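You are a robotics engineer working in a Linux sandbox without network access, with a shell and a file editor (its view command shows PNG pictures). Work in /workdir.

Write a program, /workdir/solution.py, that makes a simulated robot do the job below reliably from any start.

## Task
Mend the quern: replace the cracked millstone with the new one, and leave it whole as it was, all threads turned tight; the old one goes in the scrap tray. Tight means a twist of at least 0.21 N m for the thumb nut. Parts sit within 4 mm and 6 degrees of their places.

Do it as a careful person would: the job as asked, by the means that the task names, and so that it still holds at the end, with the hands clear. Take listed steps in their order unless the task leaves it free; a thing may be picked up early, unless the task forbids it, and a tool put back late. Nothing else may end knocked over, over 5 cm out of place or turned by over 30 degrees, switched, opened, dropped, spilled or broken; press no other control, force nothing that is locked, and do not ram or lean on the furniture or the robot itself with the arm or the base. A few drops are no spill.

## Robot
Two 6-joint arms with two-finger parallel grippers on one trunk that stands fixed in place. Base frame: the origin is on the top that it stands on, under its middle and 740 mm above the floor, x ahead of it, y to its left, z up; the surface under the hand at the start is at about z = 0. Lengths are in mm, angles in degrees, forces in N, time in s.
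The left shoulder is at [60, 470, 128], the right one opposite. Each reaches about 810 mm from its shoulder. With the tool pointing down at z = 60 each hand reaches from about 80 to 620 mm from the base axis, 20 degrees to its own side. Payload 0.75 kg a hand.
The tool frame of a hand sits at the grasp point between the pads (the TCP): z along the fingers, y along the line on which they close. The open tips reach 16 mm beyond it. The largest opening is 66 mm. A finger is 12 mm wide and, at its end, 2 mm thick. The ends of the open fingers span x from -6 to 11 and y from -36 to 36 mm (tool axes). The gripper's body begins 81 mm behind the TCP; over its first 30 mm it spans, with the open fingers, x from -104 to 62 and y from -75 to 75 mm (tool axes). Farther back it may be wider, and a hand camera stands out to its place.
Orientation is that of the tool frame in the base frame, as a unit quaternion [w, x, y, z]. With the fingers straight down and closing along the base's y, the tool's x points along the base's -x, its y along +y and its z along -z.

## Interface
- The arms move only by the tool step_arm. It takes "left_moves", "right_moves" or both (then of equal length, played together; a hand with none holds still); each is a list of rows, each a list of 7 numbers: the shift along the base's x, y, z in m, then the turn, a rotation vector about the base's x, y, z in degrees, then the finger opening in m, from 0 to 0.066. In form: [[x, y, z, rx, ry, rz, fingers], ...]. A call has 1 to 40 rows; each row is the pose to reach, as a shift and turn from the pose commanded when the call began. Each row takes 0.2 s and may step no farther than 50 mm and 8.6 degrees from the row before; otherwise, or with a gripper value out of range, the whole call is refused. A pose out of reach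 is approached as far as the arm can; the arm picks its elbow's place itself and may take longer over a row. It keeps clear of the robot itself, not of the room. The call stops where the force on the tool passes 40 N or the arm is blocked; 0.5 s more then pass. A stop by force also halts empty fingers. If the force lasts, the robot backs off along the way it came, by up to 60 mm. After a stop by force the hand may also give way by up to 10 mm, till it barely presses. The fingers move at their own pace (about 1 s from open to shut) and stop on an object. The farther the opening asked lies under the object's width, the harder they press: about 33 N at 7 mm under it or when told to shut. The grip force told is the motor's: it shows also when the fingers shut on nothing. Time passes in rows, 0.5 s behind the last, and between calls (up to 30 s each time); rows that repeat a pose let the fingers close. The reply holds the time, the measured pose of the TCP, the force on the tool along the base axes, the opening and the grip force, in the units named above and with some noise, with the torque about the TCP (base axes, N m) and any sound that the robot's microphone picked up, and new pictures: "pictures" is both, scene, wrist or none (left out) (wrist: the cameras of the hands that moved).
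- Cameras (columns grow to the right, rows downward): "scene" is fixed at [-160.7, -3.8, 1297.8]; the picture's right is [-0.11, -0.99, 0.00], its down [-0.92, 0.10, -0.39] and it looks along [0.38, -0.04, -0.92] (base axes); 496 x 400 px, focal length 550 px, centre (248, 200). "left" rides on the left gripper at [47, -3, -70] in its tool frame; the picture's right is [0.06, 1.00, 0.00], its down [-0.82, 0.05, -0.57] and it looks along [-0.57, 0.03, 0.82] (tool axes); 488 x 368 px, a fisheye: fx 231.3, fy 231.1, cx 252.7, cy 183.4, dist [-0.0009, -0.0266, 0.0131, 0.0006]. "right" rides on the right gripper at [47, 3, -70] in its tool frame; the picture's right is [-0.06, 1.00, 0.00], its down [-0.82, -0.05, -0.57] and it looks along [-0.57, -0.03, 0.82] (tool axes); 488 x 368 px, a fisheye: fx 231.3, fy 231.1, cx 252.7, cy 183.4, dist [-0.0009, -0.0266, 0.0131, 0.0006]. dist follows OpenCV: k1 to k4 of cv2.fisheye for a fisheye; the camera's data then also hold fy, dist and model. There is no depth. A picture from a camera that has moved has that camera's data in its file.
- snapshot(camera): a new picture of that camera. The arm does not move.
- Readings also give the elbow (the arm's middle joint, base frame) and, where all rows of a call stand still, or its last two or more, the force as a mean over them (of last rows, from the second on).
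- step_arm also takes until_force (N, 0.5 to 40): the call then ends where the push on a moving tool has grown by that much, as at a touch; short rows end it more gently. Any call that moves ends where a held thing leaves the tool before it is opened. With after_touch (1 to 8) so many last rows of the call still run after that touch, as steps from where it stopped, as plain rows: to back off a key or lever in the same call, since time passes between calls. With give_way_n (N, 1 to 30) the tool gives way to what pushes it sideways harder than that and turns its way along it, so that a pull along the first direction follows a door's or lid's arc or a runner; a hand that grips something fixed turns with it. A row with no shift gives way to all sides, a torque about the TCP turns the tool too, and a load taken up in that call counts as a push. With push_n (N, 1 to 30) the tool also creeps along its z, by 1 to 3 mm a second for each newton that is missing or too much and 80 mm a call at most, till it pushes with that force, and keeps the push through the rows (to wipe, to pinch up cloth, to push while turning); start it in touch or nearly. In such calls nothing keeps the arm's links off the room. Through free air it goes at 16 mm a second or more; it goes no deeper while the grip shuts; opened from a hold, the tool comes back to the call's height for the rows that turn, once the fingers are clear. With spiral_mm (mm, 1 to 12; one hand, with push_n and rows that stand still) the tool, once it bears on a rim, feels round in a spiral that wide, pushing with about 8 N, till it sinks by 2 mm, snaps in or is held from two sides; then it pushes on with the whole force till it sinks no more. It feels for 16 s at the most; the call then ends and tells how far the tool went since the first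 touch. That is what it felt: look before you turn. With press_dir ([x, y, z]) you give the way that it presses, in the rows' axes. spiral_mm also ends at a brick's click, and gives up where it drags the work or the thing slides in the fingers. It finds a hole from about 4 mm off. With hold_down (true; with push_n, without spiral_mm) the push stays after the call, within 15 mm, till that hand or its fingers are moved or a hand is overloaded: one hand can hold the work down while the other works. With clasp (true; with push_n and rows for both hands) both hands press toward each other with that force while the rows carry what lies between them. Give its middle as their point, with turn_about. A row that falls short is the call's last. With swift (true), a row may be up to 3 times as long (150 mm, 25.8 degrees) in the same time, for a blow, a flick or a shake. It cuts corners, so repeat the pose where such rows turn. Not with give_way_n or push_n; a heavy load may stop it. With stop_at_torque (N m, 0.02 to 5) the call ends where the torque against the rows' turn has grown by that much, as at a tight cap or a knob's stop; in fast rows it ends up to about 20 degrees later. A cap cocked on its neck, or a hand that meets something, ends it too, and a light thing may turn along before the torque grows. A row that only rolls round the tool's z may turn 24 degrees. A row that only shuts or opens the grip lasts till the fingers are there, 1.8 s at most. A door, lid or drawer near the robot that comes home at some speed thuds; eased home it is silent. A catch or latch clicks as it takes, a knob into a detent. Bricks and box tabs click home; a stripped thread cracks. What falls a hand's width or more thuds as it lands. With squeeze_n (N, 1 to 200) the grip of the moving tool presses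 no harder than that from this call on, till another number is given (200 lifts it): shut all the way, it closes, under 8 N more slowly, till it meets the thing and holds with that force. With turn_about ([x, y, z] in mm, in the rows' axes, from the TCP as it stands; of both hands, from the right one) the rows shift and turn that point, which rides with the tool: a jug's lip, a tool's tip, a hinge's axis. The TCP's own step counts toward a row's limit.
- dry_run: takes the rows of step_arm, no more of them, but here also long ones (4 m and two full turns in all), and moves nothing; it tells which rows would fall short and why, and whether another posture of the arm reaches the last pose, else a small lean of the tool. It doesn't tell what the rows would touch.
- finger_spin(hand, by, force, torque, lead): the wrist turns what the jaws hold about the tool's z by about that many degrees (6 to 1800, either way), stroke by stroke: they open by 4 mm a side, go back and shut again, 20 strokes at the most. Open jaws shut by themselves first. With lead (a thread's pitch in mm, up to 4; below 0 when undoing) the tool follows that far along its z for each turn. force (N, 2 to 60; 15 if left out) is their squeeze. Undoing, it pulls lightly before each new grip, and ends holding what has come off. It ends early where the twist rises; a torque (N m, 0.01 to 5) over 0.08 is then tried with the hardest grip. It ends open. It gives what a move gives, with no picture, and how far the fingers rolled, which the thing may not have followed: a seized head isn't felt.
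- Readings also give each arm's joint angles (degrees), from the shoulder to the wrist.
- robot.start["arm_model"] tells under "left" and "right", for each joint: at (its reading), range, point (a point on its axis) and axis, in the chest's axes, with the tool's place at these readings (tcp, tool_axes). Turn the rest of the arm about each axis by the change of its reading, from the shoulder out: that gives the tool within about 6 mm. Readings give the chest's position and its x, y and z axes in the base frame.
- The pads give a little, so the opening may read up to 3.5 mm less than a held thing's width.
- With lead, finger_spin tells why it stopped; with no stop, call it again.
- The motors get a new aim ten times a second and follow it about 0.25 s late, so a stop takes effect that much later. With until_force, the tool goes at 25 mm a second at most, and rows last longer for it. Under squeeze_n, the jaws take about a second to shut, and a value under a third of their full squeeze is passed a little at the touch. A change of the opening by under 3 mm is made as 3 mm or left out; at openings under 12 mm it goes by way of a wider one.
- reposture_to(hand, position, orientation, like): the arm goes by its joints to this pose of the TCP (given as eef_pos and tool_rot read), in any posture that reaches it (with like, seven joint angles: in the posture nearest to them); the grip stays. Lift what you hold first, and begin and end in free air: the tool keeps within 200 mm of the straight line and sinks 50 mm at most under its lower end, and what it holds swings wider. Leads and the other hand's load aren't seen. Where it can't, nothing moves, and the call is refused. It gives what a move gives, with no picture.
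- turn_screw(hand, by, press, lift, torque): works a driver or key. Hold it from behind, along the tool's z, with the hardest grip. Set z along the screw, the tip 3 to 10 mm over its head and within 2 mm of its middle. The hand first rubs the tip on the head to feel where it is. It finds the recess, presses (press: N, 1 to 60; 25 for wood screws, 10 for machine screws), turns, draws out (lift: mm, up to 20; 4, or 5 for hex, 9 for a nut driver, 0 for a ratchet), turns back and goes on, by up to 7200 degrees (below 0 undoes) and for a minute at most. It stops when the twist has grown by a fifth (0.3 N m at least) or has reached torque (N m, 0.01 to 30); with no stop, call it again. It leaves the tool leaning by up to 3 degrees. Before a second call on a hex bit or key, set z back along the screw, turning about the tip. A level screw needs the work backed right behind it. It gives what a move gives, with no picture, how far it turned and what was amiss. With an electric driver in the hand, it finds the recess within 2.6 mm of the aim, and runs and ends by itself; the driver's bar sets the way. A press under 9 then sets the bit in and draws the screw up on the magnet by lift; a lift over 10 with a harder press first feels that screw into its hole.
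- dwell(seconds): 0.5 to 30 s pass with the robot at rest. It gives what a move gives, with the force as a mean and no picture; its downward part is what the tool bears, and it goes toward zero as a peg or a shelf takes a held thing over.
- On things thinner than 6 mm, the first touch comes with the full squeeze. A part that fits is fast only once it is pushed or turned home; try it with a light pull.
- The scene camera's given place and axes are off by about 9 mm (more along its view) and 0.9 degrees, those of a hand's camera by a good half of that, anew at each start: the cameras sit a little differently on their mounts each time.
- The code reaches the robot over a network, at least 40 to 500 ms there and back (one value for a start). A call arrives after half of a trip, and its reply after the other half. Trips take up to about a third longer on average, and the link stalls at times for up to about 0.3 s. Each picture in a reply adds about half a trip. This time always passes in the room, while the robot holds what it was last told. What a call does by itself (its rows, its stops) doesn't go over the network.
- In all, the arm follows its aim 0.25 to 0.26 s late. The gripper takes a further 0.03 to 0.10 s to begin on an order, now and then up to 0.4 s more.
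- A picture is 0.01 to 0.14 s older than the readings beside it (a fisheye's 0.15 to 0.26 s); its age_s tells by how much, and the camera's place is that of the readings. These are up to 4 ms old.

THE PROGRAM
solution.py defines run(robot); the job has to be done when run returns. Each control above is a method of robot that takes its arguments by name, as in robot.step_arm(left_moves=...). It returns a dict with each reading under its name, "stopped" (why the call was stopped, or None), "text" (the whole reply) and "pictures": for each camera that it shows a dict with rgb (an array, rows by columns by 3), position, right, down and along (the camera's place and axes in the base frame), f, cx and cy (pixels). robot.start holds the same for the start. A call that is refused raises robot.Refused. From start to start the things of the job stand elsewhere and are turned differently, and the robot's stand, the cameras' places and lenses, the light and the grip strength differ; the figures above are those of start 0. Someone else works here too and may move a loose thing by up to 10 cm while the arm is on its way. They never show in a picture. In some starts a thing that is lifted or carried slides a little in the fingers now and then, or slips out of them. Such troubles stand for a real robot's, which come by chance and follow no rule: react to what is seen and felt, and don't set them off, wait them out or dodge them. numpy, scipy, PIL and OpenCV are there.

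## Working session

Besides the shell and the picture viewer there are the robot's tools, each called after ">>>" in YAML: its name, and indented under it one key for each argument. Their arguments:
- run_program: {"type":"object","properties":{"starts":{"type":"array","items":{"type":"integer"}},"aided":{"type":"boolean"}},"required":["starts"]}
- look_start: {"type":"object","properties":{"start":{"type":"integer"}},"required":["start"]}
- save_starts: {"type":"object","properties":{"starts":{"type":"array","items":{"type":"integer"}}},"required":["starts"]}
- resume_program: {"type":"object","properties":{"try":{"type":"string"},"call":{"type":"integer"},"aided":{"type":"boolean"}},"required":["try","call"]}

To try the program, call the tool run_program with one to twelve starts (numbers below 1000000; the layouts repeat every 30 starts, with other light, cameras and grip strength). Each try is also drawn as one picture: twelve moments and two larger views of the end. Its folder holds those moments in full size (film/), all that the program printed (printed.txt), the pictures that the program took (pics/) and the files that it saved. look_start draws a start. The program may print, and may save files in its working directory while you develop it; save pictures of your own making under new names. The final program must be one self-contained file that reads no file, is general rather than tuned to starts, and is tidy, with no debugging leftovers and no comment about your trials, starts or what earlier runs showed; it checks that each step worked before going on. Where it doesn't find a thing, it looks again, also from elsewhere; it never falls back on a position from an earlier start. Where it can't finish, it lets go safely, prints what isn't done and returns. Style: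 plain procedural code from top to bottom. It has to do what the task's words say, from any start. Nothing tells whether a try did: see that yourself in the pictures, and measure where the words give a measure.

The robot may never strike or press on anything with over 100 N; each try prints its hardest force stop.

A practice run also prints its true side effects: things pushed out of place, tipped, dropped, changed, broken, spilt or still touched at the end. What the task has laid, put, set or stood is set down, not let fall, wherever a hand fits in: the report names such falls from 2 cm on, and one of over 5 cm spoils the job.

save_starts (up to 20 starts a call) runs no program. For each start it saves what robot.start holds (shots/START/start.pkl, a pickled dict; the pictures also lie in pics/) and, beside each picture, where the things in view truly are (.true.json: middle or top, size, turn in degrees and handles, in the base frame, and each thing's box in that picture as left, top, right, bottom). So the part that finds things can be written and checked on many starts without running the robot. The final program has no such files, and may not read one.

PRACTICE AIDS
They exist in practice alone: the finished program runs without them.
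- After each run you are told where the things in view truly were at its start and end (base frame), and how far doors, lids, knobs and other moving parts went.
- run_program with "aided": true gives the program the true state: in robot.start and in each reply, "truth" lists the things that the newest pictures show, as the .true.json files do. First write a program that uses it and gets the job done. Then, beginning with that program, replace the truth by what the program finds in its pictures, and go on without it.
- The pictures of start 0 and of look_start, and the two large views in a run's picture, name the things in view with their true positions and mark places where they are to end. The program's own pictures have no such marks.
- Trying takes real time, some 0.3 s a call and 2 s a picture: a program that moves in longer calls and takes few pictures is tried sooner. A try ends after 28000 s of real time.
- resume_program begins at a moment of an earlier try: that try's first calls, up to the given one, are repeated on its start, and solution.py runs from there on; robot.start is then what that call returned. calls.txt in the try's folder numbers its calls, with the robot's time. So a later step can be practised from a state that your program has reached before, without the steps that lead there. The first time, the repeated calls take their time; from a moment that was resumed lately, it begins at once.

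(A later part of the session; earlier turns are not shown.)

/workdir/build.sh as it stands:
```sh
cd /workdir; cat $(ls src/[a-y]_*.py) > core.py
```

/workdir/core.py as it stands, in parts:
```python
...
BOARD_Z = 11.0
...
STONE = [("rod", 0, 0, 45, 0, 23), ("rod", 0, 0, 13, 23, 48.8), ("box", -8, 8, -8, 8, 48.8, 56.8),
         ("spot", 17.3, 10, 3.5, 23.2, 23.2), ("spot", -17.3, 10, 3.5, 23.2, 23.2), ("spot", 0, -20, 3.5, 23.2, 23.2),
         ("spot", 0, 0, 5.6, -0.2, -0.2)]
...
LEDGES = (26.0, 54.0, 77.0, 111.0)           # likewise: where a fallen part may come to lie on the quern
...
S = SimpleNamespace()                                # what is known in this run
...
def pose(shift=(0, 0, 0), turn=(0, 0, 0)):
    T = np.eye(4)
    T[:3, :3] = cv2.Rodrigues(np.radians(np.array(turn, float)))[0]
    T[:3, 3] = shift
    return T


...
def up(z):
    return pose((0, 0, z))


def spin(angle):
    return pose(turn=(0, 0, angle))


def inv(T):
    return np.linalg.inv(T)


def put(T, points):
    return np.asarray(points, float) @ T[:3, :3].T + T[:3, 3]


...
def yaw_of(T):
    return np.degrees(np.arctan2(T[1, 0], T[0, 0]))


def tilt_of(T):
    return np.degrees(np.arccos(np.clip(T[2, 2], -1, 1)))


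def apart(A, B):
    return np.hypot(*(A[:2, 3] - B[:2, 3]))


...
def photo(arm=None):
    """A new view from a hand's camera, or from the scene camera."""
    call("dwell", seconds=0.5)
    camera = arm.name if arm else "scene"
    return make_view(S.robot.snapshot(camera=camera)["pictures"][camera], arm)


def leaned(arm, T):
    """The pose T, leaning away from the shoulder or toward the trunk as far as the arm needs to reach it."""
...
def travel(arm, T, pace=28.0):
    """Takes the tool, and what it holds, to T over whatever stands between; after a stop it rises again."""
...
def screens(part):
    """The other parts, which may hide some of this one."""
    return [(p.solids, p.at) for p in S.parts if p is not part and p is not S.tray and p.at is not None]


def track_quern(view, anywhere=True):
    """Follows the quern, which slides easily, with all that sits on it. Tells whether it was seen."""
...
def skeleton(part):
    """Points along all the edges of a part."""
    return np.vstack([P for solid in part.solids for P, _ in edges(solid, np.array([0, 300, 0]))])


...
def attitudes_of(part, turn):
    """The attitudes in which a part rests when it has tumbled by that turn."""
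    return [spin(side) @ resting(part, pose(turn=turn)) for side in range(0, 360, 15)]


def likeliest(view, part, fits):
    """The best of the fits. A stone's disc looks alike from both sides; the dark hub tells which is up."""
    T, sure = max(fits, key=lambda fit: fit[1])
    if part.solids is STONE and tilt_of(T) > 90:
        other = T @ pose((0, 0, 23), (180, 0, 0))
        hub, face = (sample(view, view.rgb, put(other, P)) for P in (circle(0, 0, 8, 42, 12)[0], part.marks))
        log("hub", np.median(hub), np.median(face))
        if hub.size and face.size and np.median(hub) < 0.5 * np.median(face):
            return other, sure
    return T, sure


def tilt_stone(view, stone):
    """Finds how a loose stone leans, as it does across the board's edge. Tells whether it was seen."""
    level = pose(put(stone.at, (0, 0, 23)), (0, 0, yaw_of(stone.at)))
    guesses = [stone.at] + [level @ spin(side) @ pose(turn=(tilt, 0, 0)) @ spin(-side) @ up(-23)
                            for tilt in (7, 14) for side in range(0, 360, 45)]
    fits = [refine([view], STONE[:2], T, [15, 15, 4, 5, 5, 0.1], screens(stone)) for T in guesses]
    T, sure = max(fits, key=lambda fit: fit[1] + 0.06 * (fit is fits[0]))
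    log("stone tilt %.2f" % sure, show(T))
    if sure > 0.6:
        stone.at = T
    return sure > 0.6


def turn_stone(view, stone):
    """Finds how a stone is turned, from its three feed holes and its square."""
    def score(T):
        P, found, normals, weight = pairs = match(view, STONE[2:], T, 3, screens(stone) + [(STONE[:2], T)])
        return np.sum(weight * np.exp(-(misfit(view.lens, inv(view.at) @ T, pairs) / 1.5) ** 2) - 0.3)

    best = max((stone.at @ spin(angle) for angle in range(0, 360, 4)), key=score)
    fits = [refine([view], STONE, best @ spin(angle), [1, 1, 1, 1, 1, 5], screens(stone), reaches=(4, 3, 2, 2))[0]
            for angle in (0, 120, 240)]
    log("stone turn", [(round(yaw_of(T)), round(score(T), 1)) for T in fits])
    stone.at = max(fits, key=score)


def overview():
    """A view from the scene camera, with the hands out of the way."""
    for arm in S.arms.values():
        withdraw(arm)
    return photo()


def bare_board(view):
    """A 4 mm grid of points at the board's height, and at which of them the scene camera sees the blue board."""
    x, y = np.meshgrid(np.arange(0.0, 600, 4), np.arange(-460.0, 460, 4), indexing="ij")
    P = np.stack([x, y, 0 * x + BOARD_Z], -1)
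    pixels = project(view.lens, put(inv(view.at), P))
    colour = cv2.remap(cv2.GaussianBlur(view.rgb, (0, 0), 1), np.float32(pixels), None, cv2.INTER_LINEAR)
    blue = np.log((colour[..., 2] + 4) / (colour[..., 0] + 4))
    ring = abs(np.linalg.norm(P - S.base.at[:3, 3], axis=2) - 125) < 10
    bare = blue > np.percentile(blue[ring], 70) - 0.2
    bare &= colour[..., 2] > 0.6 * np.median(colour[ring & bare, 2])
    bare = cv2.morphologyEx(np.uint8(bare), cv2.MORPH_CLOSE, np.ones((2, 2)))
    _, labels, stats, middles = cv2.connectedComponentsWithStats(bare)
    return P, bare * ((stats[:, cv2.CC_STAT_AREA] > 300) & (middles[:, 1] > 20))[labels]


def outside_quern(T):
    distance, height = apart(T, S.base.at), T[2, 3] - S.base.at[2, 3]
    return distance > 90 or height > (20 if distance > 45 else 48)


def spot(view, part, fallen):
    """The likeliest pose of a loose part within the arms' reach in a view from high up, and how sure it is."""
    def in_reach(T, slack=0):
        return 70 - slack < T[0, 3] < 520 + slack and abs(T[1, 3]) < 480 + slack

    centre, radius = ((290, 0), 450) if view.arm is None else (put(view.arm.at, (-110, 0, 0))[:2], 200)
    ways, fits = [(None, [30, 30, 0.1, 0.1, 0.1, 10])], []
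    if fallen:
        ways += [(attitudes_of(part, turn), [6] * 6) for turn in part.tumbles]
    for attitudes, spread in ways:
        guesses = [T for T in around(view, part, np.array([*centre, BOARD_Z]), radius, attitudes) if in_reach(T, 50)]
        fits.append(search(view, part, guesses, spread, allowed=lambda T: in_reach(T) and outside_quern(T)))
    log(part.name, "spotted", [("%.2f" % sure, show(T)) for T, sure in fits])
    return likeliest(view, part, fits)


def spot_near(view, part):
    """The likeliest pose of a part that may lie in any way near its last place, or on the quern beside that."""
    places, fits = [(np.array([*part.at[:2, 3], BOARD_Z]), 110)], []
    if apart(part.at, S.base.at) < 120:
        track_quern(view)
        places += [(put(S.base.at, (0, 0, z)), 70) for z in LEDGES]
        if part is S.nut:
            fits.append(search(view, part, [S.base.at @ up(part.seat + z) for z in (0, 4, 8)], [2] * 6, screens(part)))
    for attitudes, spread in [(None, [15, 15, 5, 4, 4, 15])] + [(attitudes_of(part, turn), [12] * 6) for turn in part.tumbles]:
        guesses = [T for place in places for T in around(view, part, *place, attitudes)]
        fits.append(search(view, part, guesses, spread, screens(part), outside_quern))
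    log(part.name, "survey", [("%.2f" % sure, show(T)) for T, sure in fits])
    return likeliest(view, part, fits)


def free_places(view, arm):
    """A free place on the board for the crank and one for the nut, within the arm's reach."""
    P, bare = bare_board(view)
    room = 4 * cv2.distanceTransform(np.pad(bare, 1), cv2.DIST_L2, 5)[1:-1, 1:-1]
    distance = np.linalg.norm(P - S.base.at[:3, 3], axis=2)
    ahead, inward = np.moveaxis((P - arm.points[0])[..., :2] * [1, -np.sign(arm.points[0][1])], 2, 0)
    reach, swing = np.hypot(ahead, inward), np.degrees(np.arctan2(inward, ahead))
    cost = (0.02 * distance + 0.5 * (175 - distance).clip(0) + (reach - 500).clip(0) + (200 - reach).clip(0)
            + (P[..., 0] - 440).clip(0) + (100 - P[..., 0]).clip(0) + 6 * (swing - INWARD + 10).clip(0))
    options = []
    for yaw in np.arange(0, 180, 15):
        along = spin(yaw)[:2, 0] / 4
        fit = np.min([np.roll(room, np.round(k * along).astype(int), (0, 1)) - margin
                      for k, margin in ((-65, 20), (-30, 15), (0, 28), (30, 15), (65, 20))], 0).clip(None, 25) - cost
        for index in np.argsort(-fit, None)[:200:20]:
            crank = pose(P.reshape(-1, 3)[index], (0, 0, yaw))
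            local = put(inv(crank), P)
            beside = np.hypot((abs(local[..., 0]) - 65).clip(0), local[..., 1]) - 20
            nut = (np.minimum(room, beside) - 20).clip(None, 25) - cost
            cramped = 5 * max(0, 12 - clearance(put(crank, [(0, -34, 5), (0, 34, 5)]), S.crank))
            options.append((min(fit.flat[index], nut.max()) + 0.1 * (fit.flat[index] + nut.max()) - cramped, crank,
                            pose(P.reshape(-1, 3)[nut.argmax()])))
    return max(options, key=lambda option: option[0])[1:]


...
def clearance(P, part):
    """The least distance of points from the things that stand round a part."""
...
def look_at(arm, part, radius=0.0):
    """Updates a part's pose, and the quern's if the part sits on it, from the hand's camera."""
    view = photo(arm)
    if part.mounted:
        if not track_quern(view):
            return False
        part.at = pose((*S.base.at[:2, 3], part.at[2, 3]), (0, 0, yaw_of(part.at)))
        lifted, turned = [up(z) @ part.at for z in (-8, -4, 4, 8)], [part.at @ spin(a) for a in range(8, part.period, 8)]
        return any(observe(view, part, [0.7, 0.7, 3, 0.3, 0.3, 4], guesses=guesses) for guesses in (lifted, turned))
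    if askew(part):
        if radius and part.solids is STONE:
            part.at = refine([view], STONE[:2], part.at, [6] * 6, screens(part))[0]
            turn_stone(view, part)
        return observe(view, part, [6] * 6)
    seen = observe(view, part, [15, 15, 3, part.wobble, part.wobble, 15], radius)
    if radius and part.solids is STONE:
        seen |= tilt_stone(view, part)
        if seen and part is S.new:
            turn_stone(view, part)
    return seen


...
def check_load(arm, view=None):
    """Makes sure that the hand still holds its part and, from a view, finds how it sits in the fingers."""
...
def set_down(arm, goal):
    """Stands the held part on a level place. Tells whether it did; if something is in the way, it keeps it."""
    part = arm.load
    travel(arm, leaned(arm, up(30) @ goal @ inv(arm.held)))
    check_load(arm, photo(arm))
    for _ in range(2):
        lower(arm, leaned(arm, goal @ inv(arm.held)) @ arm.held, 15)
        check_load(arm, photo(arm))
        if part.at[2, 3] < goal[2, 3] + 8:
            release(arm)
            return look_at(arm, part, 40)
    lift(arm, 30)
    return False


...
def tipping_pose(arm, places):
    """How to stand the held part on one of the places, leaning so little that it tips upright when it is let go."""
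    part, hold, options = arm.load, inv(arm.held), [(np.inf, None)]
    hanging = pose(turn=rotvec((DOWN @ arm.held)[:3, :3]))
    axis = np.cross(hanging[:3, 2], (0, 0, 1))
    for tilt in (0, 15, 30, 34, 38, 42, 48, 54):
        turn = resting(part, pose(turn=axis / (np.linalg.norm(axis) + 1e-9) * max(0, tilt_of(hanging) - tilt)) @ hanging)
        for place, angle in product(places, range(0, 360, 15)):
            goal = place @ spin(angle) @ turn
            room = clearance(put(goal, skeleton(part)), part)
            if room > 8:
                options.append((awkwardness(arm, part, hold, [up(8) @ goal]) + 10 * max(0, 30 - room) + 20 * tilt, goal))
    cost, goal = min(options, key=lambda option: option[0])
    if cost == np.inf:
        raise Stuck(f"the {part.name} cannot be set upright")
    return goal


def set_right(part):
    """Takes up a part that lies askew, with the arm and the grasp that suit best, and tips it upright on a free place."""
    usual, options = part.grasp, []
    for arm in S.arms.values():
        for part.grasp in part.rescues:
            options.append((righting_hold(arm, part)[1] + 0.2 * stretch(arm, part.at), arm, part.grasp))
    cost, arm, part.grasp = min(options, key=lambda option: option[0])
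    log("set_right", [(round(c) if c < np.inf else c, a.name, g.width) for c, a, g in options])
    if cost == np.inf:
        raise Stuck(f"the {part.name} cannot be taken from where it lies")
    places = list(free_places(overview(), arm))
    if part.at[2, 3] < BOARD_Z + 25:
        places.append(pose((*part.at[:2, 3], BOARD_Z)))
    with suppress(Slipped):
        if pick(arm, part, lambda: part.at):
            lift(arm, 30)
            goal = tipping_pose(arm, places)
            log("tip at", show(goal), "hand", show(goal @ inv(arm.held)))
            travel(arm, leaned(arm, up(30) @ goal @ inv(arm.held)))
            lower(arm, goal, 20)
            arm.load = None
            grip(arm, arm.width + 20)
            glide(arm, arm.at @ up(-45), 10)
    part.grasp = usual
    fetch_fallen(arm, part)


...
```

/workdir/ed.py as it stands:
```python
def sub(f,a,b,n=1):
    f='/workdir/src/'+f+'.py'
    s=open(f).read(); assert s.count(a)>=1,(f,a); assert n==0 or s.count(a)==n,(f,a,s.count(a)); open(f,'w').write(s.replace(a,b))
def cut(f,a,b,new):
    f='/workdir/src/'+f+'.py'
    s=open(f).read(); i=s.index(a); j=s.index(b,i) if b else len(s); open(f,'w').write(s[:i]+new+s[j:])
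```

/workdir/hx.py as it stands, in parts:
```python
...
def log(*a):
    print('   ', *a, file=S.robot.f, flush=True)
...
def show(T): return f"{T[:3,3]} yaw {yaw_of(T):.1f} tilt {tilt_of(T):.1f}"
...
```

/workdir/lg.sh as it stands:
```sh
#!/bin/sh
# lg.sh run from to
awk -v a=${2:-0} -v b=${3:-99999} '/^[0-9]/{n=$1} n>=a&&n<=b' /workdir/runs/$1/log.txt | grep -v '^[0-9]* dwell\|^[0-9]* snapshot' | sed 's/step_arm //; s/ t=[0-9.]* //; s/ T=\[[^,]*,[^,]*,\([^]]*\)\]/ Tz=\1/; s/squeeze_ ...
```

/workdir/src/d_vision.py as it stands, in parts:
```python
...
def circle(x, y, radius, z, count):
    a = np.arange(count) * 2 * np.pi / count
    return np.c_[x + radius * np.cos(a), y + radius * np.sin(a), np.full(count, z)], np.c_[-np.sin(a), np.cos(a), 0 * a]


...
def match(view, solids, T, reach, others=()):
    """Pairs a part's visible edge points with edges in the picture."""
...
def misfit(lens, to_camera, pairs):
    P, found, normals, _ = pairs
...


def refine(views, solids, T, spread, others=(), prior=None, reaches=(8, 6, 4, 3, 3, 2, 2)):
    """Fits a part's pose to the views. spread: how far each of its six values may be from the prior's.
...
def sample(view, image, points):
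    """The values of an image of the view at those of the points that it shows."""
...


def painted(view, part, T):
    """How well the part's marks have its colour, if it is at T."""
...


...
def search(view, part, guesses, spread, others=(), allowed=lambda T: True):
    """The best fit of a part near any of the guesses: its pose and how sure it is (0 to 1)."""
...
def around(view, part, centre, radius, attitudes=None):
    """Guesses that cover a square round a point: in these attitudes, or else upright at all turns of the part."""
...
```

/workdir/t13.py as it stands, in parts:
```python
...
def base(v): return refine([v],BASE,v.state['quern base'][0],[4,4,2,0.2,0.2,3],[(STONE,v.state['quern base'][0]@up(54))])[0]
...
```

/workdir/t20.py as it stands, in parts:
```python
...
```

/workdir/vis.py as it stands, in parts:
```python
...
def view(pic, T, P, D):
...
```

```bash
cd /workdir; for r in 081; do echo == $r; sh lg.sh ${r}_start70 0 9999 260 | grep -v '^[0-9]* [lr] rows' | grep -v 'truth \(quern\|scrap\|millstone\)' | head -60; done; sh lg.sh 083_start70 224 270 200 | grep -v 'truth \(quern b\|scrap\|crack\)'
```

```text
== 081
 quern seen 0.55 [287.2 77.2 10.6] yaw -106.9 tilt 0.0
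 cracked millstone survey [('0.45', '[278.4 48.3 85.9] yaw 56.4 tilt 3.9'), ('0.44', '[280.5 51.8 87.6] yaw -23.9 tilt 30.6'), ('0.72', '[278.3 51.6 94.6] yaw -12.2 tilt 60.2'), ('0.59', '[276. 40.7 107.3] yaw 176.4 tilt 144.0')]
 fetched cracked millstone [278.3 51.6 94.6] yaw -12.2 tilt 60.2 False
 truth cracked millstone [281.0, 29.0, 111.0] yaw -106.0 tilt 61
 truth thumb nut [364.0, 244.0, 18.0] yaw -161.0 tilt 0
 set_right [(179, 'left', 26), (283, 'left', 23), (196, 'right', 26), (np.float64(inf), 'right', 23)]
 stone turn [(-107, np.float64(32.5)), (5, np.float64(21.9)), (153, np.float64(19.4))]
 cracked millstone seen 0.75 [277.7 50.7 93.9] yaw -106.6 tilt 60.8 change [ 0.1 -0. -0.8 -0.4 0. -0. ]
 stone turn [(-106, np.float64(34.0)), (5, np.float64(16.9)), (154, np.float64(19.2))]
 cracked millstone seen 0.71 [277.6 50.9 94.5] yaw -106.1 tilt 61.0 change [ 0.1 -0.1 -0.6 -0.5 0.2 -0.2]
 cracked millstone seen 0.66 [278. 51.1 95.1] yaw -105.6 tilt 61.8 change [ 0.5 0.2 0.6 0.9 -0.3 0.4]
 cracked millstone seen 0.72 [279.3 52.4 132.1] yaw -105.9 tilt 62.2 change [-0.2 0.4 0. 0.3 0.3 0.9]
 tip at [396. 212. 22.6] yaw -59.5 tilt 15.0 hand [401.7 206.3 65.8] yaw 134.8 tilt 148.8
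 CHECKPOINT fall296 296
 truth cracked millstone [425.0, 216.0, 40.0] yaw -60.0 tilt 16
 truth thumb nut [368.0, 243.0, 22.0] yaw -156.0 tilt 33
 cracked millstone survey [('0.50', '[411.8 211.6 10.8] yaw 52.6 tilt 6.7'), ('0.40', '[410.1 213. 16.8] yaw 73.5 tilt 23.0'), ('0.40', '[389.1 203.3 51.2] yaw 122.2 tilt 65.3'), ('0.45', '[399.6 210.6 56. ] yaw 86.4 tilt 135.9')]
 cracked millstone spotted [('0.58', '[409.6 210.4 11. ] yaw 98.9 tilt 0.0'), ('0.82', '[401.4 208.1 29. ] yaw 63.1 tilt 18.6'), ('0.54', '[405.9 214. 48.6] yaw -27.3 tilt 60.2'), ('0.75', '[396.2 201.1 60.2] yaw 120.0 tilt 137.4')]
 cracked millstone survey [('0.53', '[411.5 211.8 10.8] yaw 52.6 tilt 8.9'), ('0.50', '[410.2 212.7 16.7] yaw 73.3 tilt 23.7'), ('0.38', '[396.3 235. 47.5] yaw 47.8 tilt 62.3'), ('0.55', '[397.3 213.4 54.9] yaw 60.4 tilt 135.8')]
 hub 149.5 88.5
 fetched cracked millstone [397.3 213.4 54.9] yaw 60.4 tilt 135.8 False
 truth cracked millstone [425.0, 216.0, 40.0] yaw -60.0 tilt 16
 truth thumb nut [368.0, 243.0, 22.0] yaw -156.0 tilt 33
 set_right [(np.float64(inf), 'left', 26), (314, 'left', 23), (np.float64(inf), 'right', 26), (np.float64(inf), 'right', 23)]
 stone turn [(-177, np.float64(-4.2)), (57, np.float64(-8.0)), (-72, np.float64(-9.0))]
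 cracked millstone seen 0.28 [388.2 214.3 50.9] yaw -177.8 tilt 137.0 change [-6.5 2.3 -3.4 -0.9 0.1 -1.7]
 cracked millstone survey [('0.46', '[411.8 211.6 10.9] yaw 53.1 tilt 6.0'), ('0.55', '[410.4 211. 14.5] yaw 121.7 tilt 19.8'), ('0.37', '[389.9 204.6 50.5] yaw 121.4 tilt 59.7'), ('0.56', '[397.9 212.7 53.9] yaw 69.8 tilt 134.4')]
 hub 152.5 96.5
 cracked millstone spotted [('0.59', '[409.7 210.2 11. ] yaw 98.6 tilt 0.0'), ('0.82', '[401.4 208.1 29.1] yaw 63.2 tilt 18.5'), ('0.53', '[405.9 213.8 48.5] yaw -27.3 tilt 59.8'), ('0.76', '[396.2 201.1 60.3] yaw 119.9 tilt 137.4')]
 cracked millstone survey [('0.50', '[411.9 211.7 9.3] yaw 91.0 tilt 2.9'), ('0.53', '[410.1 211.4 14.4] yaw 115.6 tilt 19.8'), ('0.41', '[389.2 204.9 48.2] yaw 119.1 tilt 63.1'), ('0.43', '[407.7 202.1 62.9] yaw 148.3 tilt 135.6')]
 CHECKPOINT fall326 326
 truth cracked millstone [425.0, 216.0, 40.0] yaw -60.0 tilt 16
 truth thumb nut [368.0, 243.0, 22.0] yaw -156.0 tilt 33
 cracked millstone survey [('0.51', '[411.9 211.7 9.9] yaw 69.4 tilt 3.3'), ('0.51', '[410.4 211.3 14.8] yaw 118.5 tilt 20.1'), ('0.37', '[380. 207.8 55.2] yaw 100.1 tilt 61.1'), ('0.55', '[399.4 212.3 57.2] yaw 69.9 tilt 137.0')]
 hub 148.5 101.5
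 cracked millstone spotted [('0.57', '[409.7 209.9 11. ] yaw 93.1 tilt 0.0'), ('0.80', '[401.4 208.1 29. ] yaw 63.0 tilt 18.4'), ('0.55', '[405.9 213.9 48.6] yaw -27.2 tilt 60.1'), ('0.73', '[396.2 201.1 60.3] yaw 120.0 tilt 137.3')]
 cracked millstone survey [('0.49', '[412.1 211.9 8.7] yaw 69.7 tilt 1.7'), ('0.49', '[410.1 213. 16.1] yaw 72.9 tilt 22.8'), ('0.32', '[390.4 206. 47.8] yaw 121.2 tilt 59.7'), ('0.50', '[408.3 202.2 62.1] yaw 147.6 tilt 136.1')]
 hub 106.5 113.5
 fetched cracked millstone [401.4 208.1 29. ] yaw 63.0 tilt 18.4 False
 truth cracked millstone [425.0, 216.0, 40.0] yaw -60.0 tilt 16
 truth thumb nut [368.0, 243.0, 22.0] yaw -156.0 tilt 33
 calls 340 real 368 cpu 104
 crank survey [('0.43', '[161.3 181.4 12.1] yaw -164.1 tilt 1.8'), ('0.74', '[159.2 187.8 30.5] yaw -163.5 tilt 111.8'), ('0.41', '[168.6 176.8 24.3] yaw -164.7 tilt 105.1'), ('0.38', '[163.8 186.9 38
 fetched crank [159.2 187.8 30.5] yaw -163.5 tilt 111.8 False
 truth millstone [275.0, 272.0, 40.0] yaw 146.0 tilt 0
 truth quern crank [171.0, 168.0, 20.0] yaw -164.0 tilt 110
 truth thumb nut [364.0, 244.0, 18.0] yaw -161.0 tilt 0
 set_right [(np.float64(inf), 'left', 30), (163, 'left', 9), (np.float64(inf), 'right', 30), (np.float64(inf), 'right', 9)]
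225 l rows=3 at=[153.1 188. 208.3] tilt=[-0.6 -0. ] j7=0.2 F=[0.2, -0.5, -1.9] Tz= 0.02 w=52.6/0.0
226 l rows=20 at=[290. 438. 248.1] tilt=[-0.1 -0.1] j7=0.2 F=[-2.5, -0.2, -2.6] Tz= -0.02 w=52.6/0.1
229 l rows=23 at=[163.7 170.6 168. ] tilt=[ 7.7 -0.8] j7=90.3 F=[-0.9, 3.8, -0.8] Tz= 0.03 w=52.6/0.0
230 l rows=4 at=[161.2 165.4 135.6] tilt=[ 7.1 -1.5] j7=91.3 F=[0.2, -1.1, 2.8] Tz= 0.0 w=52.6/0.1
 crank seen 0.68 [159.1 186.9 30.1] yaw -163.7 tilt 112.6 change [-0.1 -0.9 -0.4 0.8 0.2 -0.1]
233 l rows=18 at=[169.7 170.3 127.5] tilt=[6.5 6.6] j7=-14.5 F=[-0.9, 3.3, 0.4] Tz= -0.03 w=52.6/0.1
234 l rows=16 at=[181.3 170.6 129.1] tilt=[ 4. 13.3] j7=-103.1 F=[-1.0, 1.8, -0.1] Tz= 0.02 w=52.6/0.1
235 l rows=5 at=[170. 175. 84.] tilt=[ 3.5 13.5] j7=-103.9 F=[0.7, -0.2, 1.9] Tz= -0.07 w=52.6/0.1
 crank seen 0.60 [159.2 186.8 28.8] yaw -163.7 tilt 111.0 change [ 0.1 -0.1 -1.3 -1.3 -1. -0.1]
238 l rows=6 at=[160.4 176.2 49.7] tilt=[ 2.4 12.6] j7=-104.1 F=[0.1, -1.4, 1.8] Tz= -0.05 w=52.6/0.1
239 l rows=2 at=[159.9 177.5 45.6] tilt=[ 2.3 12.3] j7=-104.0 F=[0.1, -1.0, 1.9] Tz= -0.04 w=52.6/0.1
 crank seen 0.55 [159. 186.9 28. ] yaw -163.3 tilt 112.1 change [-0.3 0.1 -0.8 0.7 1.3 0.4]
242 l rows=2 at=[159.5 178.1 44.4] tilt=[ 2.4 12.4] j7=-103.9 F=[0.5, -1.1, 5.6] Tz= -0.02 w=8.5/32.7
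243 l rows=3 at=[157.6 181.3 49.7] tilt=[ 2.9 12.4] j7=-103.3 F=[0.0, -0.7, -5.4] Tz= 0.05 w=8.5/32.8
244 l rows=5 at=[159.3 177.9 70.5] tilt=[ 2.2 12.1] j7=-102.8 F=[-0.5, 0.1, -5.0] Tz= 0.02 w=8.5/33.4
245 l rows=3 at=[158.8 178. 82.2] tilt=[ 2.2 12.2] j7=-102.3 F=[-0.6, -1.1, -5.3] Tz= 0.0 w=8.5/33.0
 crank seen 0.37 [160.4 184.5 56.7] yaw -158.9 tilt 95.8 change [ 1.6 0.3 -7.6 1.2 -5.2 0.6]
 tip at [356. 308. 25.9] yaw 135.0 tilt 34.0 hand [363.5 319.8 39.2] yaw -58.3 tilt 124.0
248 l rows=6 at=[158.4 178.3 203.2] tilt=[ 2.1 12.1] j7=-98.0 F=[0.5, -1.1, -3.9] Tz= 0.03 w=8.5/32.8
249 l rows=18 at=[227.6 226.8 203.6] tilt=[ 1. 26.7] j7=-23.5 F=[-2.8, 2.7, -3.6] Tz= 0.02 w=8.3/33.3
250 l rows=18 at=[296.9 271.9 204. ] tilt=[-13.2 39.3] j7=52.7 F=[-4.0, 2.0, -2.9] Tz= 0.06 w=8.3/32.8
251 l rows=17 at=[364.5 319.2 201.5] tilt=[-31.9 46. ] j7=132.1 F=[-4.4, -0.3, -2.0] Tz= 0.07 w=8.3/33.2
252 l rows=10 at=[368.6 319.1 71.2] tilt=[-32.5 45.4] j7=119.5 F=[0.4, 0.1, -1.5] Tz= -0.02 w=8.3/33.2
253 l rows=5 at=[363.2 320.4 51.2] tilt=[-32.1 46. ] j7=117.4 F=[0.6, 0.5, -1.0] Tz= -0.03 w=8.3/32.8
254 l rows=3 at=[362.3 319.7 44.5] tilt=[-32. 46.2] j7=116.6 F=[0.2, 0.8, 0.9] Tz= -0.04 w=8.3/32.5
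255 l rows=2 at=[361.6 320.2 39.7] tilt=[-31.7 46.7] j7=116.9 F=[-1.8, 0.1, -0.3] Tz= -0.04 w=8.3/33.0
256 l rows=2 at=[363.1 320.2 36. ] tilt=[-31.7 46.1] j7=117.2 F=[-0.4, 0.3, 2.9] Tz= -0.07 w=8.3/33.2
257 l rows=2 at=[363.1 318.6 33.8] tilt=[-32.1 46.4] j7=117.2 F=[-2.5, 0.4, 4.2] Tz= -0.01 w=8.5/32.9
258 l rows=2 at=[363.2 318.1 32.2] tilt=[-32.2 46.3] j7=116.6 F=[-0.8, -0.8, 7.8] Tz= 0.0 w=8.6/32.6
259 l rows=2 at=[364.3 318.8 30.3] tilt=[-32. 45.9] j7=116.3 F=[0.2, -1.1, 7.9] Tz= 0.02 w=8.6/33.4
260 l rows=2 at=[363.8 319.1 28. ] tilt=[-32. 45.6] j7=115.9 F=[2.9, -2.0, 8.4] Tz= -0.01 w=8.8/33.4
261 l rows=2 at=[363.2 318.9 26. ] tilt=[-32.3 45.9] j7=115.8 F=[-1.1, -2.5, 12.2] Tz= 0.14 w=8.1/32.6
262 l rows=2 at=[363.5 319. 24.9] tilt=[-32.6 46. ] j7=115.7 F=[-0.8, -1.7, 17.4] Tz= 0.06 w=8.1/32.5
263 l rows=2 at=[363.5 319.1 24.8] tilt=[-32.7 46.1] j7=115.7 F=[-1.6, -1.0, 15.6] Tz= 0.06 w=8.3/32.9
264 l rows=2 at=[359.8 317.7 30.8] tilt=[-33. 47.4] j7=114.0 F=[-6.4, 0.0, 25.5] Tz= -0.03 w=24.3/0.2
265 l rows=6 at=[393.1 342.7 40.7] tilt=[-32.1 46.1] j7=115.1 F=[-3.8, -0.4, 1.1] Tz= 0.08 w=28.3/0.0
 CHECKPOINT fall265 265
 truth millstone [215.0, 238.0, 40.0] yaw 145.0 tilt 0
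 truth quern crank [360.0, 312.0, 36.0] yaw 125.0 tilt 0
 truth thumb nut [364.0, 244.0, 18.0] yaw -161.0 tilt 0
266 l rows=2 at=[393.8 343.7 40.8] tilt=[-32.1 46. ] j7=115.1 F=[-2.3, 0.1, 0.6] Tz= -0.02 w=52.2/0.2
267 l rows=3 at=[394.6 344.1 64.8] tilt=[-32. 46.8] j7=117.2 F=[1.6, -0.2, -2.9] Tz= 0.04 w=52.2/0.1
268 l rows=3 at=[395.3 346.2 108.8] tilt=[-32.1 46.3] j7=120.7 F=[1.3, 0.7, -2.3] Tz= 0.05 w=52.2/0.1
269 l rows=18 at=[368.3 319.5 150.6] tilt=[-5.4 17.8] j7=40.2 F=[4.2, -1.7, -0.2] Tz= 0.01 w=52.2/0.1
270 l rows=10 at=[355.6 307.6 166.7] tilt=[-0.5 -0.8] j7=0.2 F=[4.0, -2.4, 0.9] Tz= 0.01 w=52.2/0.1
```

View /workdir/runs/083_start70/film.png

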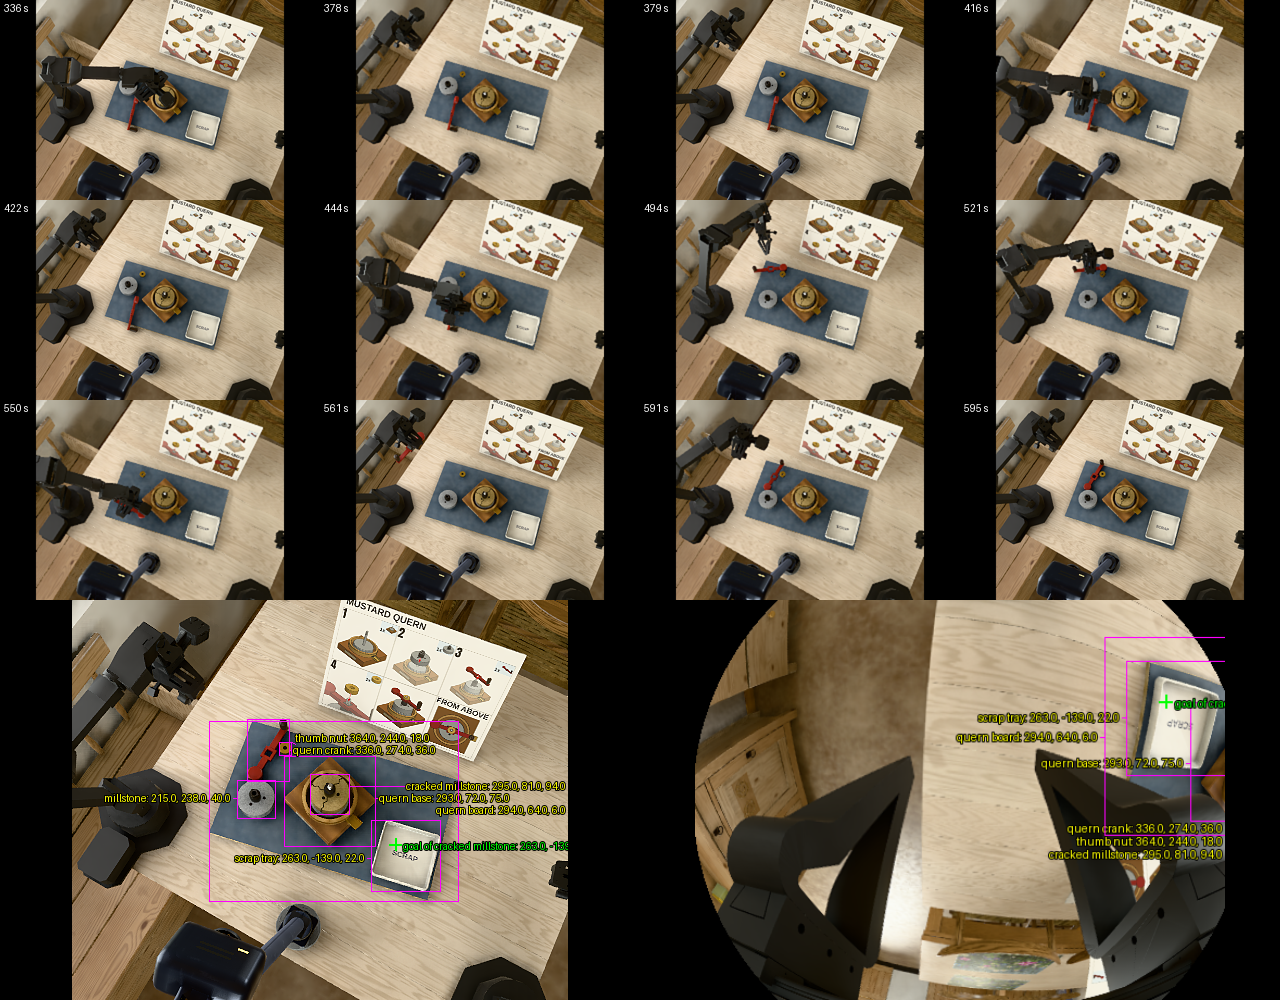

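```bash
cd /workdir && export OMP_NUM_THREADS=1 && python3 - <<'E'
from ed import *
cut('f_parts','def likeliest(view, part, fits):','def tilt_stone','')
cut('f_parts','def turn_stone(view, stone):','def overview','''def turn_stone(view, stone, T):
    """A stone's pose T, turned as its three feed holes and its square show."""
    def score(T):
        P, found, normals, weight = pairs = match(view, STONE[2:], T, 3, screens(stone) + [(STONE[:2], T)])
        return np.sum(weight * np.exp(-(misfit(view.lens, inv(view.at) @ T, pairs) / 1.5) ** 2) - 0.3)

    best = max((T @ spin(angle) for angle in range(0, 360, 4)), key=score)
    fits = [refine([view], STONE, best @ spin(angle), [1, 1, 1, 1, 1, 5], screens(stone), reaches=(4, 3, 2, 2))[0]
            for angle in (0, 120, 240)]
    log("stone turn", [(round(yaw_of(T)), round(score(T), 1)) for T in fits])
    return max(fits, key=score)


def complete(view, part, fit):
    """Completes the fit of a tumbled stone, whose disc looks alike at any turn and, but for the dark hub, from below."""
    T, sure = fit
    if part.solids is not STONE or sure < 0.35:
        return fit
    other = T @ pose((0, 0, 23), (180, 0, 0))
    hub, face = (sample(view, view.rgb, put(other, P)) for P in (circle(0, 0, 8, 42, 12)[0], part.marks))
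    if tilt_of(T) > 90 and hub.size and face.size and np.median(hub) < 0.5 * np.median(face):
        T = other
    T = refine([view], STONE[:2], T, [6] * 6, screens(part))[0]
    T, share = refine([view], STONE, turn_stone(view, part, T), [6] * 6, screens(part))
    return T, share * min(1, 2.5 * painted(view, part, T))


''')
cut('f_parts','def spot(view, part, fallen):','def free_places','''def spot(view, part, fallen):
    """The likeliest pose of a loose part within the arms' reach in a view from high up, and how sure it is."""
    def in_reach(T, slack=0):
        return 70 - slack < T[0, 3] < 520 + slack and abs(T[1, 3]) < 480 + slack

    def seek(attitudes, spread):
        guesses = [T for T in around(view, part, np.array([*centre, BOARD_Z]), radius, attitudes) if in_reach(T, 50)]
        return search(view, part, guesses, spread, allowed=lambda T: in_reach(T) and outside_quern(T))

    centre, radius = ((290, 0), 450) if view.arm is None else (put(view.arm.at, (-110, 0, 0))[:2], 200)
    fits = [seek(None, [30, 30, 0.1, 0.1, 0.1, 10])]
    if fallen:
        fits += [complete(view, part, seek(attitudes_of(part, turn), [6] * 6)) for turn in part.tumbles]
    log(part.name, "spotted", [("%.2f" % sure, show(T)) for T, sure in fits])
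    return max(fits, key=lambda fit: fit[1])


def spot_near(view, part):
    """The likeliest pose of a part that may lie in any way near its last place, or on the quern beside that."""
    def seek(attitudes, spread):
        guesses = [T for place in places for T in around(view, part, *place, attitudes)]
        return search(view, part, guesses, spread, screens(part), outside_quern)

    places, fits = [(np.array([*part.at[:2, 3], BOARD_Z]), 110)], []
    if apart(part.at, S.base.at) < 120:
        track_quern(view)
        places += [(put(S.base.at, (0, 0, z)), 70) for z in LEDGES]
        if part is S.nut:
            fits.append(search(view, part, [S.base.at @ up(part.seat + z) for z in (0, 4, 8)], [2] * 6, screens(part)))
    fits.append(seek(None, [15, 15, 5, 4, 4, 15]))
    fits += [complete(view, part, seek(attitudes_of(part, turn), [12] * 6)) for turn in part.tumbles]
    log(part.name, "survey", [("%.2f" % sure, show(T)) for T, sure in fits])
    return max(fits, key=lambda fit: fit[1])


def open_places(view):
    """The middles of the widest bare patches of the board."""
    (P, room), places = board_room(view), []
    while len(places) < 5 and room.max() > 30:
        places.append(pose(P.reshape(-1, 3)[room.argmax()]))
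        room[np.linalg.norm(P - places[-1][:3, 3], axis=2) < 45] = 0
    return places


''')
sub('f_parts','''def bare_board(view):
    """A 4 mm grid of points at the board's height, and at which of them the scene camera sees the blue board."""''','''def board_room(view):
    """A 4 mm grid of points at the board's height, and how far round each the scene camera sees the bare blue board."""''')
sub('f_parts','''    return P, bare * ((stats[:, cv2.CC_STAT_AREA] > 300) & (middles[:, 1] > 20))[labels]
''','''    bare = bare * ((stats[:, cv2.CC_STAT_AREA] > 300) & (middles[:, 1] > 20))[labels]
    return P, 4 * cv2.distanceTransform(np.pad(bare, 1), cv2.DIST_L2, 5)[1:-1, 1:-1]
''')
sub('f_parts','''    P, bare = bare_board(view)
    room = 4 * cv2.distanceTransform(np.pad(bare, 1), cv2.DIST_L2, 5)[1:-1, 1:-1]
''','''    P, room = board_room(view)
''')
sub('g_hands','''        if radius and part.solids is STONE:
            part.at = refine([view], STONE[:2], part.at, [6] * 6, screens(part))[0]
            turn_stone(view, part)
''','')
sub('g_hands','''            turn_stone(view, part)
''','''            part.at = turn_stone(view, part, part.at)
''')
sub('g_hands','''    travel(arm, leaned(arm, up(30) @ goal @ inv(arm.held)))
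    check_load(arm, photo(arm))
''','''    travel(arm, leaned(arm, up(30 if part.heavy else 60) @ goal @ inv(arm.held)))
    check_load(arm, photo(arm))
''')
sub('h_job','''    places = list(free_places(overview(), arm))
''','''    places = open_places(overview())
''')
sub('h_job','''            room = clearance(put(goal, skeleton(part)), part)
''','''            footprint = np.vstack([put(goal, points), put(place @ spin(angle), points)]) * [1, 1, 0]
            room = clearance(footprint, part)
''')
sub('h_job','''    part, hold, options = arm.load, inv(arm.held), [(np.inf, None)]
''','''    part, hold, points, options = arm.load, inv(arm.held), skeleton(arm.load), [(np.inf, None)]
''')
E
sh build.sh; sed -i '/if v.arm and part.solids/d; /part.at=T; part.at=refine/d' t20.py; python3 vw.py 081_start70 | cut -c1-300;  python3 t20.py 081:301:old 081:305:old 081:256:old 080:267:old 077:268:old 077:326:old | grep -v 'stone turn' | cut -c1-300
```

```text
[(256, 'r'), (260, 's'), (264, 'l'), (267, 'l'), (272, 'l'), (278, 'l'), (301, 'l'), (305, 's'), (308, 'l'), (312, 's'), (316, 'l'), (319, 'l'), (323, 's'), (326, 'l'), (331, 'l'), (335, 's'), (338, 'l')]
== 081_start70 301
    cracked millstone survey [('0.50', '[411.8 211.6  10.8] yaw 52.6 tilt 6.7'), ('0.83', '[411.1 211.5  11.9] yaw -59.4 tilt 16.1'), ('0.39', '[389.3 202.7  50.6] yaw -84.9 tilt 66.9'), ('0.46', '[399.8 210.6  55.3] yaw 7.9 tilt 136.4')]
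-> [411.1 211.5  11.9] yaw -59.4 tilt 16.1 0.83 t 8.2
== 081_start70 305
    cracked millstone spotted [('0.58', '[409.6 210.4  11. ] yaw 98.9 tilt 0.0'), ('0.78', '[402.2 206.9  27.9] yaw 62.8 tilt 17.9'), ('0.52', '[405.6 214.   47.1] yaw 149.8 tilt 60.7'), ('0.78', '[396.6 201.6  59.5] yaw 58.5 tilt 137.7')]
-> [402.2 206.9  27.9] yaw 62.8 tilt 17.9 0.78 t 7.5
== 081_start70 256
    quern seen 0.55 [287.2  77.2  10.6] yaw -106.9 tilt 0.0
    cracked millstone survey [('0.45', '[278.4  48.3  85.9] yaw 56.4 tilt 3.9'), ('0.48', '[277.7  54.1  89. ] yaw 64.0 tilt 32.5'), ('0.82', '[278.4  51.6  94.1] yaw -106.9 tilt 60.0'), ('0.47', '[277.7  53.9  89.6] yaw -172.3 tilt 37.7')]
-> [278.4  51.6  94.1] yaw -106.9 tilt 60.0 0.82 t 14.0
== 080_start70 267
    cracked millstone survey [('0.41', '[277.2 -23.4  15.6] yaw 57.5 tilt 3.6'), ('0.44', '[271.8 -21.7  33.7] yaw 97.5 tilt 21.7'), ('0.86', '[269.6 -20.7  42.9] yaw -113.7 tilt 46.2'), ('0.86', '[269.6 -20.7  42.9] yaw -113.7 tilt 46.2')]
-> [269.6 -20.7  42.9] yaw -113.7 tilt 46.2 0.86 t 5.2
== 077_start70 268
    cracked millstone survey [('0.33', '[249.9 -74.3  13.1] yaw 50.5 tilt 3.8'), ('0.43', '[250.4 -69.9  43.2] yaw 158.7 tilt 33.3'), ('0.44', '[249.4 -78.9  50.2] yaw 160.8 tilt 58.7'), ('0.93', '[253.3 -84.2  62.4] yaw 64.3 tilt 141.3')]
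-> [253.3 -84.2  62.4] yaw 64.3 tilt 141.3 0.93 t 5.2
== 077_start70 326
    cracked millstone survey [('0.76', '[ 440.5 -143.6   10.1] yaw 85.5 tilt 0.8'), ('0.48', '[ 438.1 -145.2   21.3] yaw 113.6 tilt 23.3'), ('0.48', '[556.8   5.7  46.1] yaw 126.2 tilt 65.4'), ('0.48', '[ 446.  -142.1   16.3] yaw -176.8 tilt 32.4')]
-> [ 440.5 -143.6   10.1] yaw 85.5 tilt 0.8 0.76 t 5.3
```

```bash
cd /workdir && cat > queue.txt <<'E'
051_start70 drop 2 2
059_start94 fall181 0 0
059_start94 fall429 5 5
050_start70 drop 1 1
E
```

```text
(no output)
```

>>> resume_program:
  try: "051_start70"
  call: 251
  aided: true

```text
start 70: the program ran to its end; ended at 617 s after 126 calls; force stops 0; side effects: none; picture: runs/084_start70/film.png
truly, at the start (base frame, mm): quern base middle [293.0, 71.0, 75.0], turned -107.0 degrees; millstone middle [275.0, 271.0, 40.0], turned 146.0 degrees; quern crank middle [295.0, 78.0, 140.0], turned -107.0 degrees; thumb nut middle [295.0, 80.0, 130.0], turned -107.0 degrees; cracked millstone middle [295.0, 80.0, 94.0], turned -107.0 degrees; scrap top [263.0, -139.0, 15.0], turned -79.0 degrees; scrap tray middle [263.0, -139.0, 22.0], turned -79.0 degrees; quern board middle [294.0, 64.0, 6.0], turned -79.0 degrees; quern leaflet middle [636.0, 36.0, 133.0], turned -84.0 degrees
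truly, at the end (base frame, mm): quern base middle [292.0, 71.0, 75.0], turned -107.0 degrees; millstone middle [275.0, 272.0, 40.0], turned 146.0 degrees; quern crank middle [178.0, 206.0, 36.0], turned -90.0 degrees; thumb nut middle [364.0, 244.0, 18.0], turned -161.0 degrees; cracked millstone middle [260.0, -143.0, 44.0], turned -94.0 degrees; scrap top [263.0, -138.0, 15.0], turned -79.0 degrees; scrap tray middle [263.0, -138.0, 22.0], turned -79.0 degrees
REDO 051_start70 drop 2 2
CHECKPOINT fall294 294
CHECKPOINT 3 373
mended
calls 377 real 331 cpu 37
```

>>> resume_program:
  try: "059_start94"
  call: 181
  aided: true

```text
start 94: the program crashed; ended at 908 s after 389 calls; force stops 0; side effects: none; picture: runs/085_start94/film.png
truly, at the start (base frame, mm): quern base middle [360.0, 40.0, 75.0], turned -85.0 degrees; millstone middle [164.0, 147.0, 39.0], turned -139.0 degrees; quern crank middle [360.0, 47.0, 140.0], turned -85.0 degrees; thumb nut middle [359.0, 49.0, 130.0], turned -85.0 degrees; cracked millstone middle [359.0, 49.0, 94.0], turned -85.0 degrees; scrap top [265.0, -178.0, 15.0], turned -89.0 degrees; scrap tray middle [265.0, -178.0, 22.0], turned -89.0 degrees; quern board middle [331.0, 16.0, 6.0], turned -89.0 degrees; quern leaflet middle [654.0, 7.0, 133.0], turned -86.0 degrees
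truly, at the end (base frame, mm): quern base middle [360.0, 40.0, 75.0], turned -85.0 degrees; millstone middle [164.0, 147.0, 38.0], turned -139.0 degrees; quern crank middle [360.0, 47.0, 140.0], turned -85.0 degrees; thumb nut middle [376.0, 246.0, 18.0], turned -140.0 degrees; cracked millstone middle [359.0, 49.0, 94.0], turned -85.0 degrees; scrap top [265.0, -178.0, 15.0], turned -89.0 degrees; quern board middle [331.0, 16.0, 6.0], turned -89.0 degrees; scrap tray middle [265.0, -178.0, 22.0], turned -89.0 degrees; quern leaflet middle [654.0, 7.0, 133.0], turned -86.0 degrees
REDO 059_start94 fall181 0 0
CHECKPOINT fall224 224
CHECKPOINT fall266 266
CHECKPOINT fall305 305
CHECKPOINT fall327 327
CHECKPOINT fall364 364
CHECKPOINT fall402 402
CHECKPOINT fall446 446
CHECKPOINT fall486 486
CHECKPOINT fall522 522
CHECKPOINT fall564 564
calls 570 real 900 cpu 105
Traceback (most recent call last):
  File "solution.py", line 11, in run
    devrun(robot,f'{name}/ck_{ck}.pkl',k,before)
    ~~~~~~^^^^^^^^^^^^^^^^^^^^^^^^^^^^^^^^^^^^^^
  File "/workdir/hx.py", line 88, in devrun
    action(); tr(*ALL); save(str(k + 1))
    ~~~~~~^^
  File "/workdir/core.py", line 1722, in take_off_nut
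    park(arm, S.nut, nut_place)
    ~~~~^^^^^^^^^^^^^^^^^^^^^^^
  File "/workdir/core.py", line 1693, in park
    shift(arm, part, goal, deliver)
    ~~~~~^^^^^^^^^^^^^^^^^^^^^^^^^^
  File "/workdir/core.py", line 1677, in shift
    raise Stuck(f"the {part.name} could not be put in its place")
core.Stuck: the thumb nut could not be put in its place
```

>>> resume_program:
  try: "059_start94"
  call: 429
  aided: true

```text
start 94: the program crashed; ended at 1220 s after 373 calls; force stops 0; side effects: none; picture: runs/086_start94/film.png
truly, at the start (base frame, mm): quern base middle [360.0, 40.0, 75.0], turned -85.0 degrees; millstone middle [164.0, 147.0, 39.0], turned -139.0 degrees; quern crank middle [360.0, 47.0, 140.0], turned -85.0 degrees; thumb nut middle [359.0, 49.0, 130.0], turned -85.0 degrees; cracked millstone middle [359.0, 49.0, 94.0], turned -85.0 degrees; scrap top [265.0, -178.0, 15.0], turned -89.0 degrees; scrap tray middle [265.0, -178.0, 22.0], turned -89.0 degrees; quern board middle [331.0, 16.0, 6.0], turned -89.0 degrees; quern leaflet middle [654.0, 7.0, 133.0], turned -86.0 degrees
truly, at the end (base frame, mm): quern base middle [357.0, 41.0, 75.0], turned -85.0 degrees; millstone middle [356.0, 51.0, 94.0], turned -83.0 degrees; quern crank middle [357.0, 49.0, 140.0], turned -82.0 degrees; thumb nut middle [378.0, 242.0, 18.0], turned 5.0 degrees; cracked millstone middle [268.0, -181.0, 44.0], turned -102.0 degrees; scrap top [265.0, -177.0, 15.0], turned -89.0 degrees; quern board middle [331.0, 17.0, 6.0], turned -89.0 degrees; scrap tray middle [265.0, -177.0, 22.0], turned -89.0 degrees; quern leaflet middle [654.0, 7.0, 133.0], turned -86.0 degrees
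REDO 059_start94 fall429 5 5
CHECKPOINT fall466 466
CHECKPOINT fall488 488
CHECKPOINT fall524 524
CHECKPOINT fall564 564
CHECKPOINT fall604 604
CHECKPOINT fall642 642
CHECKPOINT fall679 679
CHECKPOINT fall714 714
CHECKPOINT fall754 754
CHECKPOINT fall796 796
calls 802 real 714 cpu 107
Traceback (most recent call last):
  File "solution.py", line 11, in run
    devrun(robot,f'{name}/ck_{ck}.pkl',k,before)
    ~~~~~~^^^^^^^^^^^^^^^^^^^^^^^^^^^^^^^^^^^^^^
  File "/workdir/hx.py", line 88, in devrun
    action(); tr(*ALL); save(str(k + 1))
    ~~~~~~^^
  File "/workdir/core.py", line 1744, in fit_nut
    shift(arm, S.nut, lambda: swung(arm, S.nut, seat_of(S.nut)), mount)
    ~~~~~^^^^^^^^^^^^^^^^^^^^^^^^^^^^^^^^^^^^^^^^^^^^^^^^^^^^^^^^^^^^^^
  File "/workdir/core.py", line 1677, in shift
    raise Stuck(f"the {part.name} could not be put in its place")
core.Stuck: the thumb nut could not be put in its place
```

>>> resume_program:
  try: "050_start70"
  call: 215
  aided: true

```text
start 70: the program ran to its end; ended at 485 s after 89 calls; force stops 0; side effects: none; picture: runs/087_start70/film.png
truly, at the start (base frame, mm): quern base middle [293.0, 71.0, 75.0], turned -107.0 degrees; millstone middle [275.0, 271.0, 40.0], turned 146.0 degrees; quern crank middle [295.0, 78.0, 140.0], turned -107.0 degrees; thumb nut middle [295.0, 80.0, 130.0], turned -107.0 degrees; cracked millstone middle [295.0, 80.0, 94.0], turned -107.0 degrees; scrap top [263.0, -139.0, 15.0], turned -79.0 degrees; scrap tray middle [263.0, -139.0, 22.0], turned -79.0 degrees; quern board middle [294.0, 64.0, 6.0], turned -79.0 degrees; quern leaflet middle [636.0, 36.0, 133.0], turned -84.0 degrees
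truly, at the end (base frame, mm): quern base middle [293.0, 72.0, 75.0], turned -107.0 degrees; millstone middle [275.0, 271.0, 40.0], turned 146.0 degrees; quern crank middle [179.0, 211.0, 36.0], turned 89.0 degrees; thumb nut middle [364.0, 244.0, 18.0], turned -161.0 degrees; cracked millstone middle [295.0, 81.0, 94.0], turned -107.0 degrees; scrap top [263.0, -139.0, 15.0], turned -79.0 degrees; scrap tray middle [263.0, -139.0, 22.0], turned -79.0 degrees; quern board middle [294.0, 64.0, 6.0], turned -79.0 degrees
REDO 050_start70 drop 1 1
CHECKPOINT 2 300
mended
calls 304 real 161 cpu 28
```

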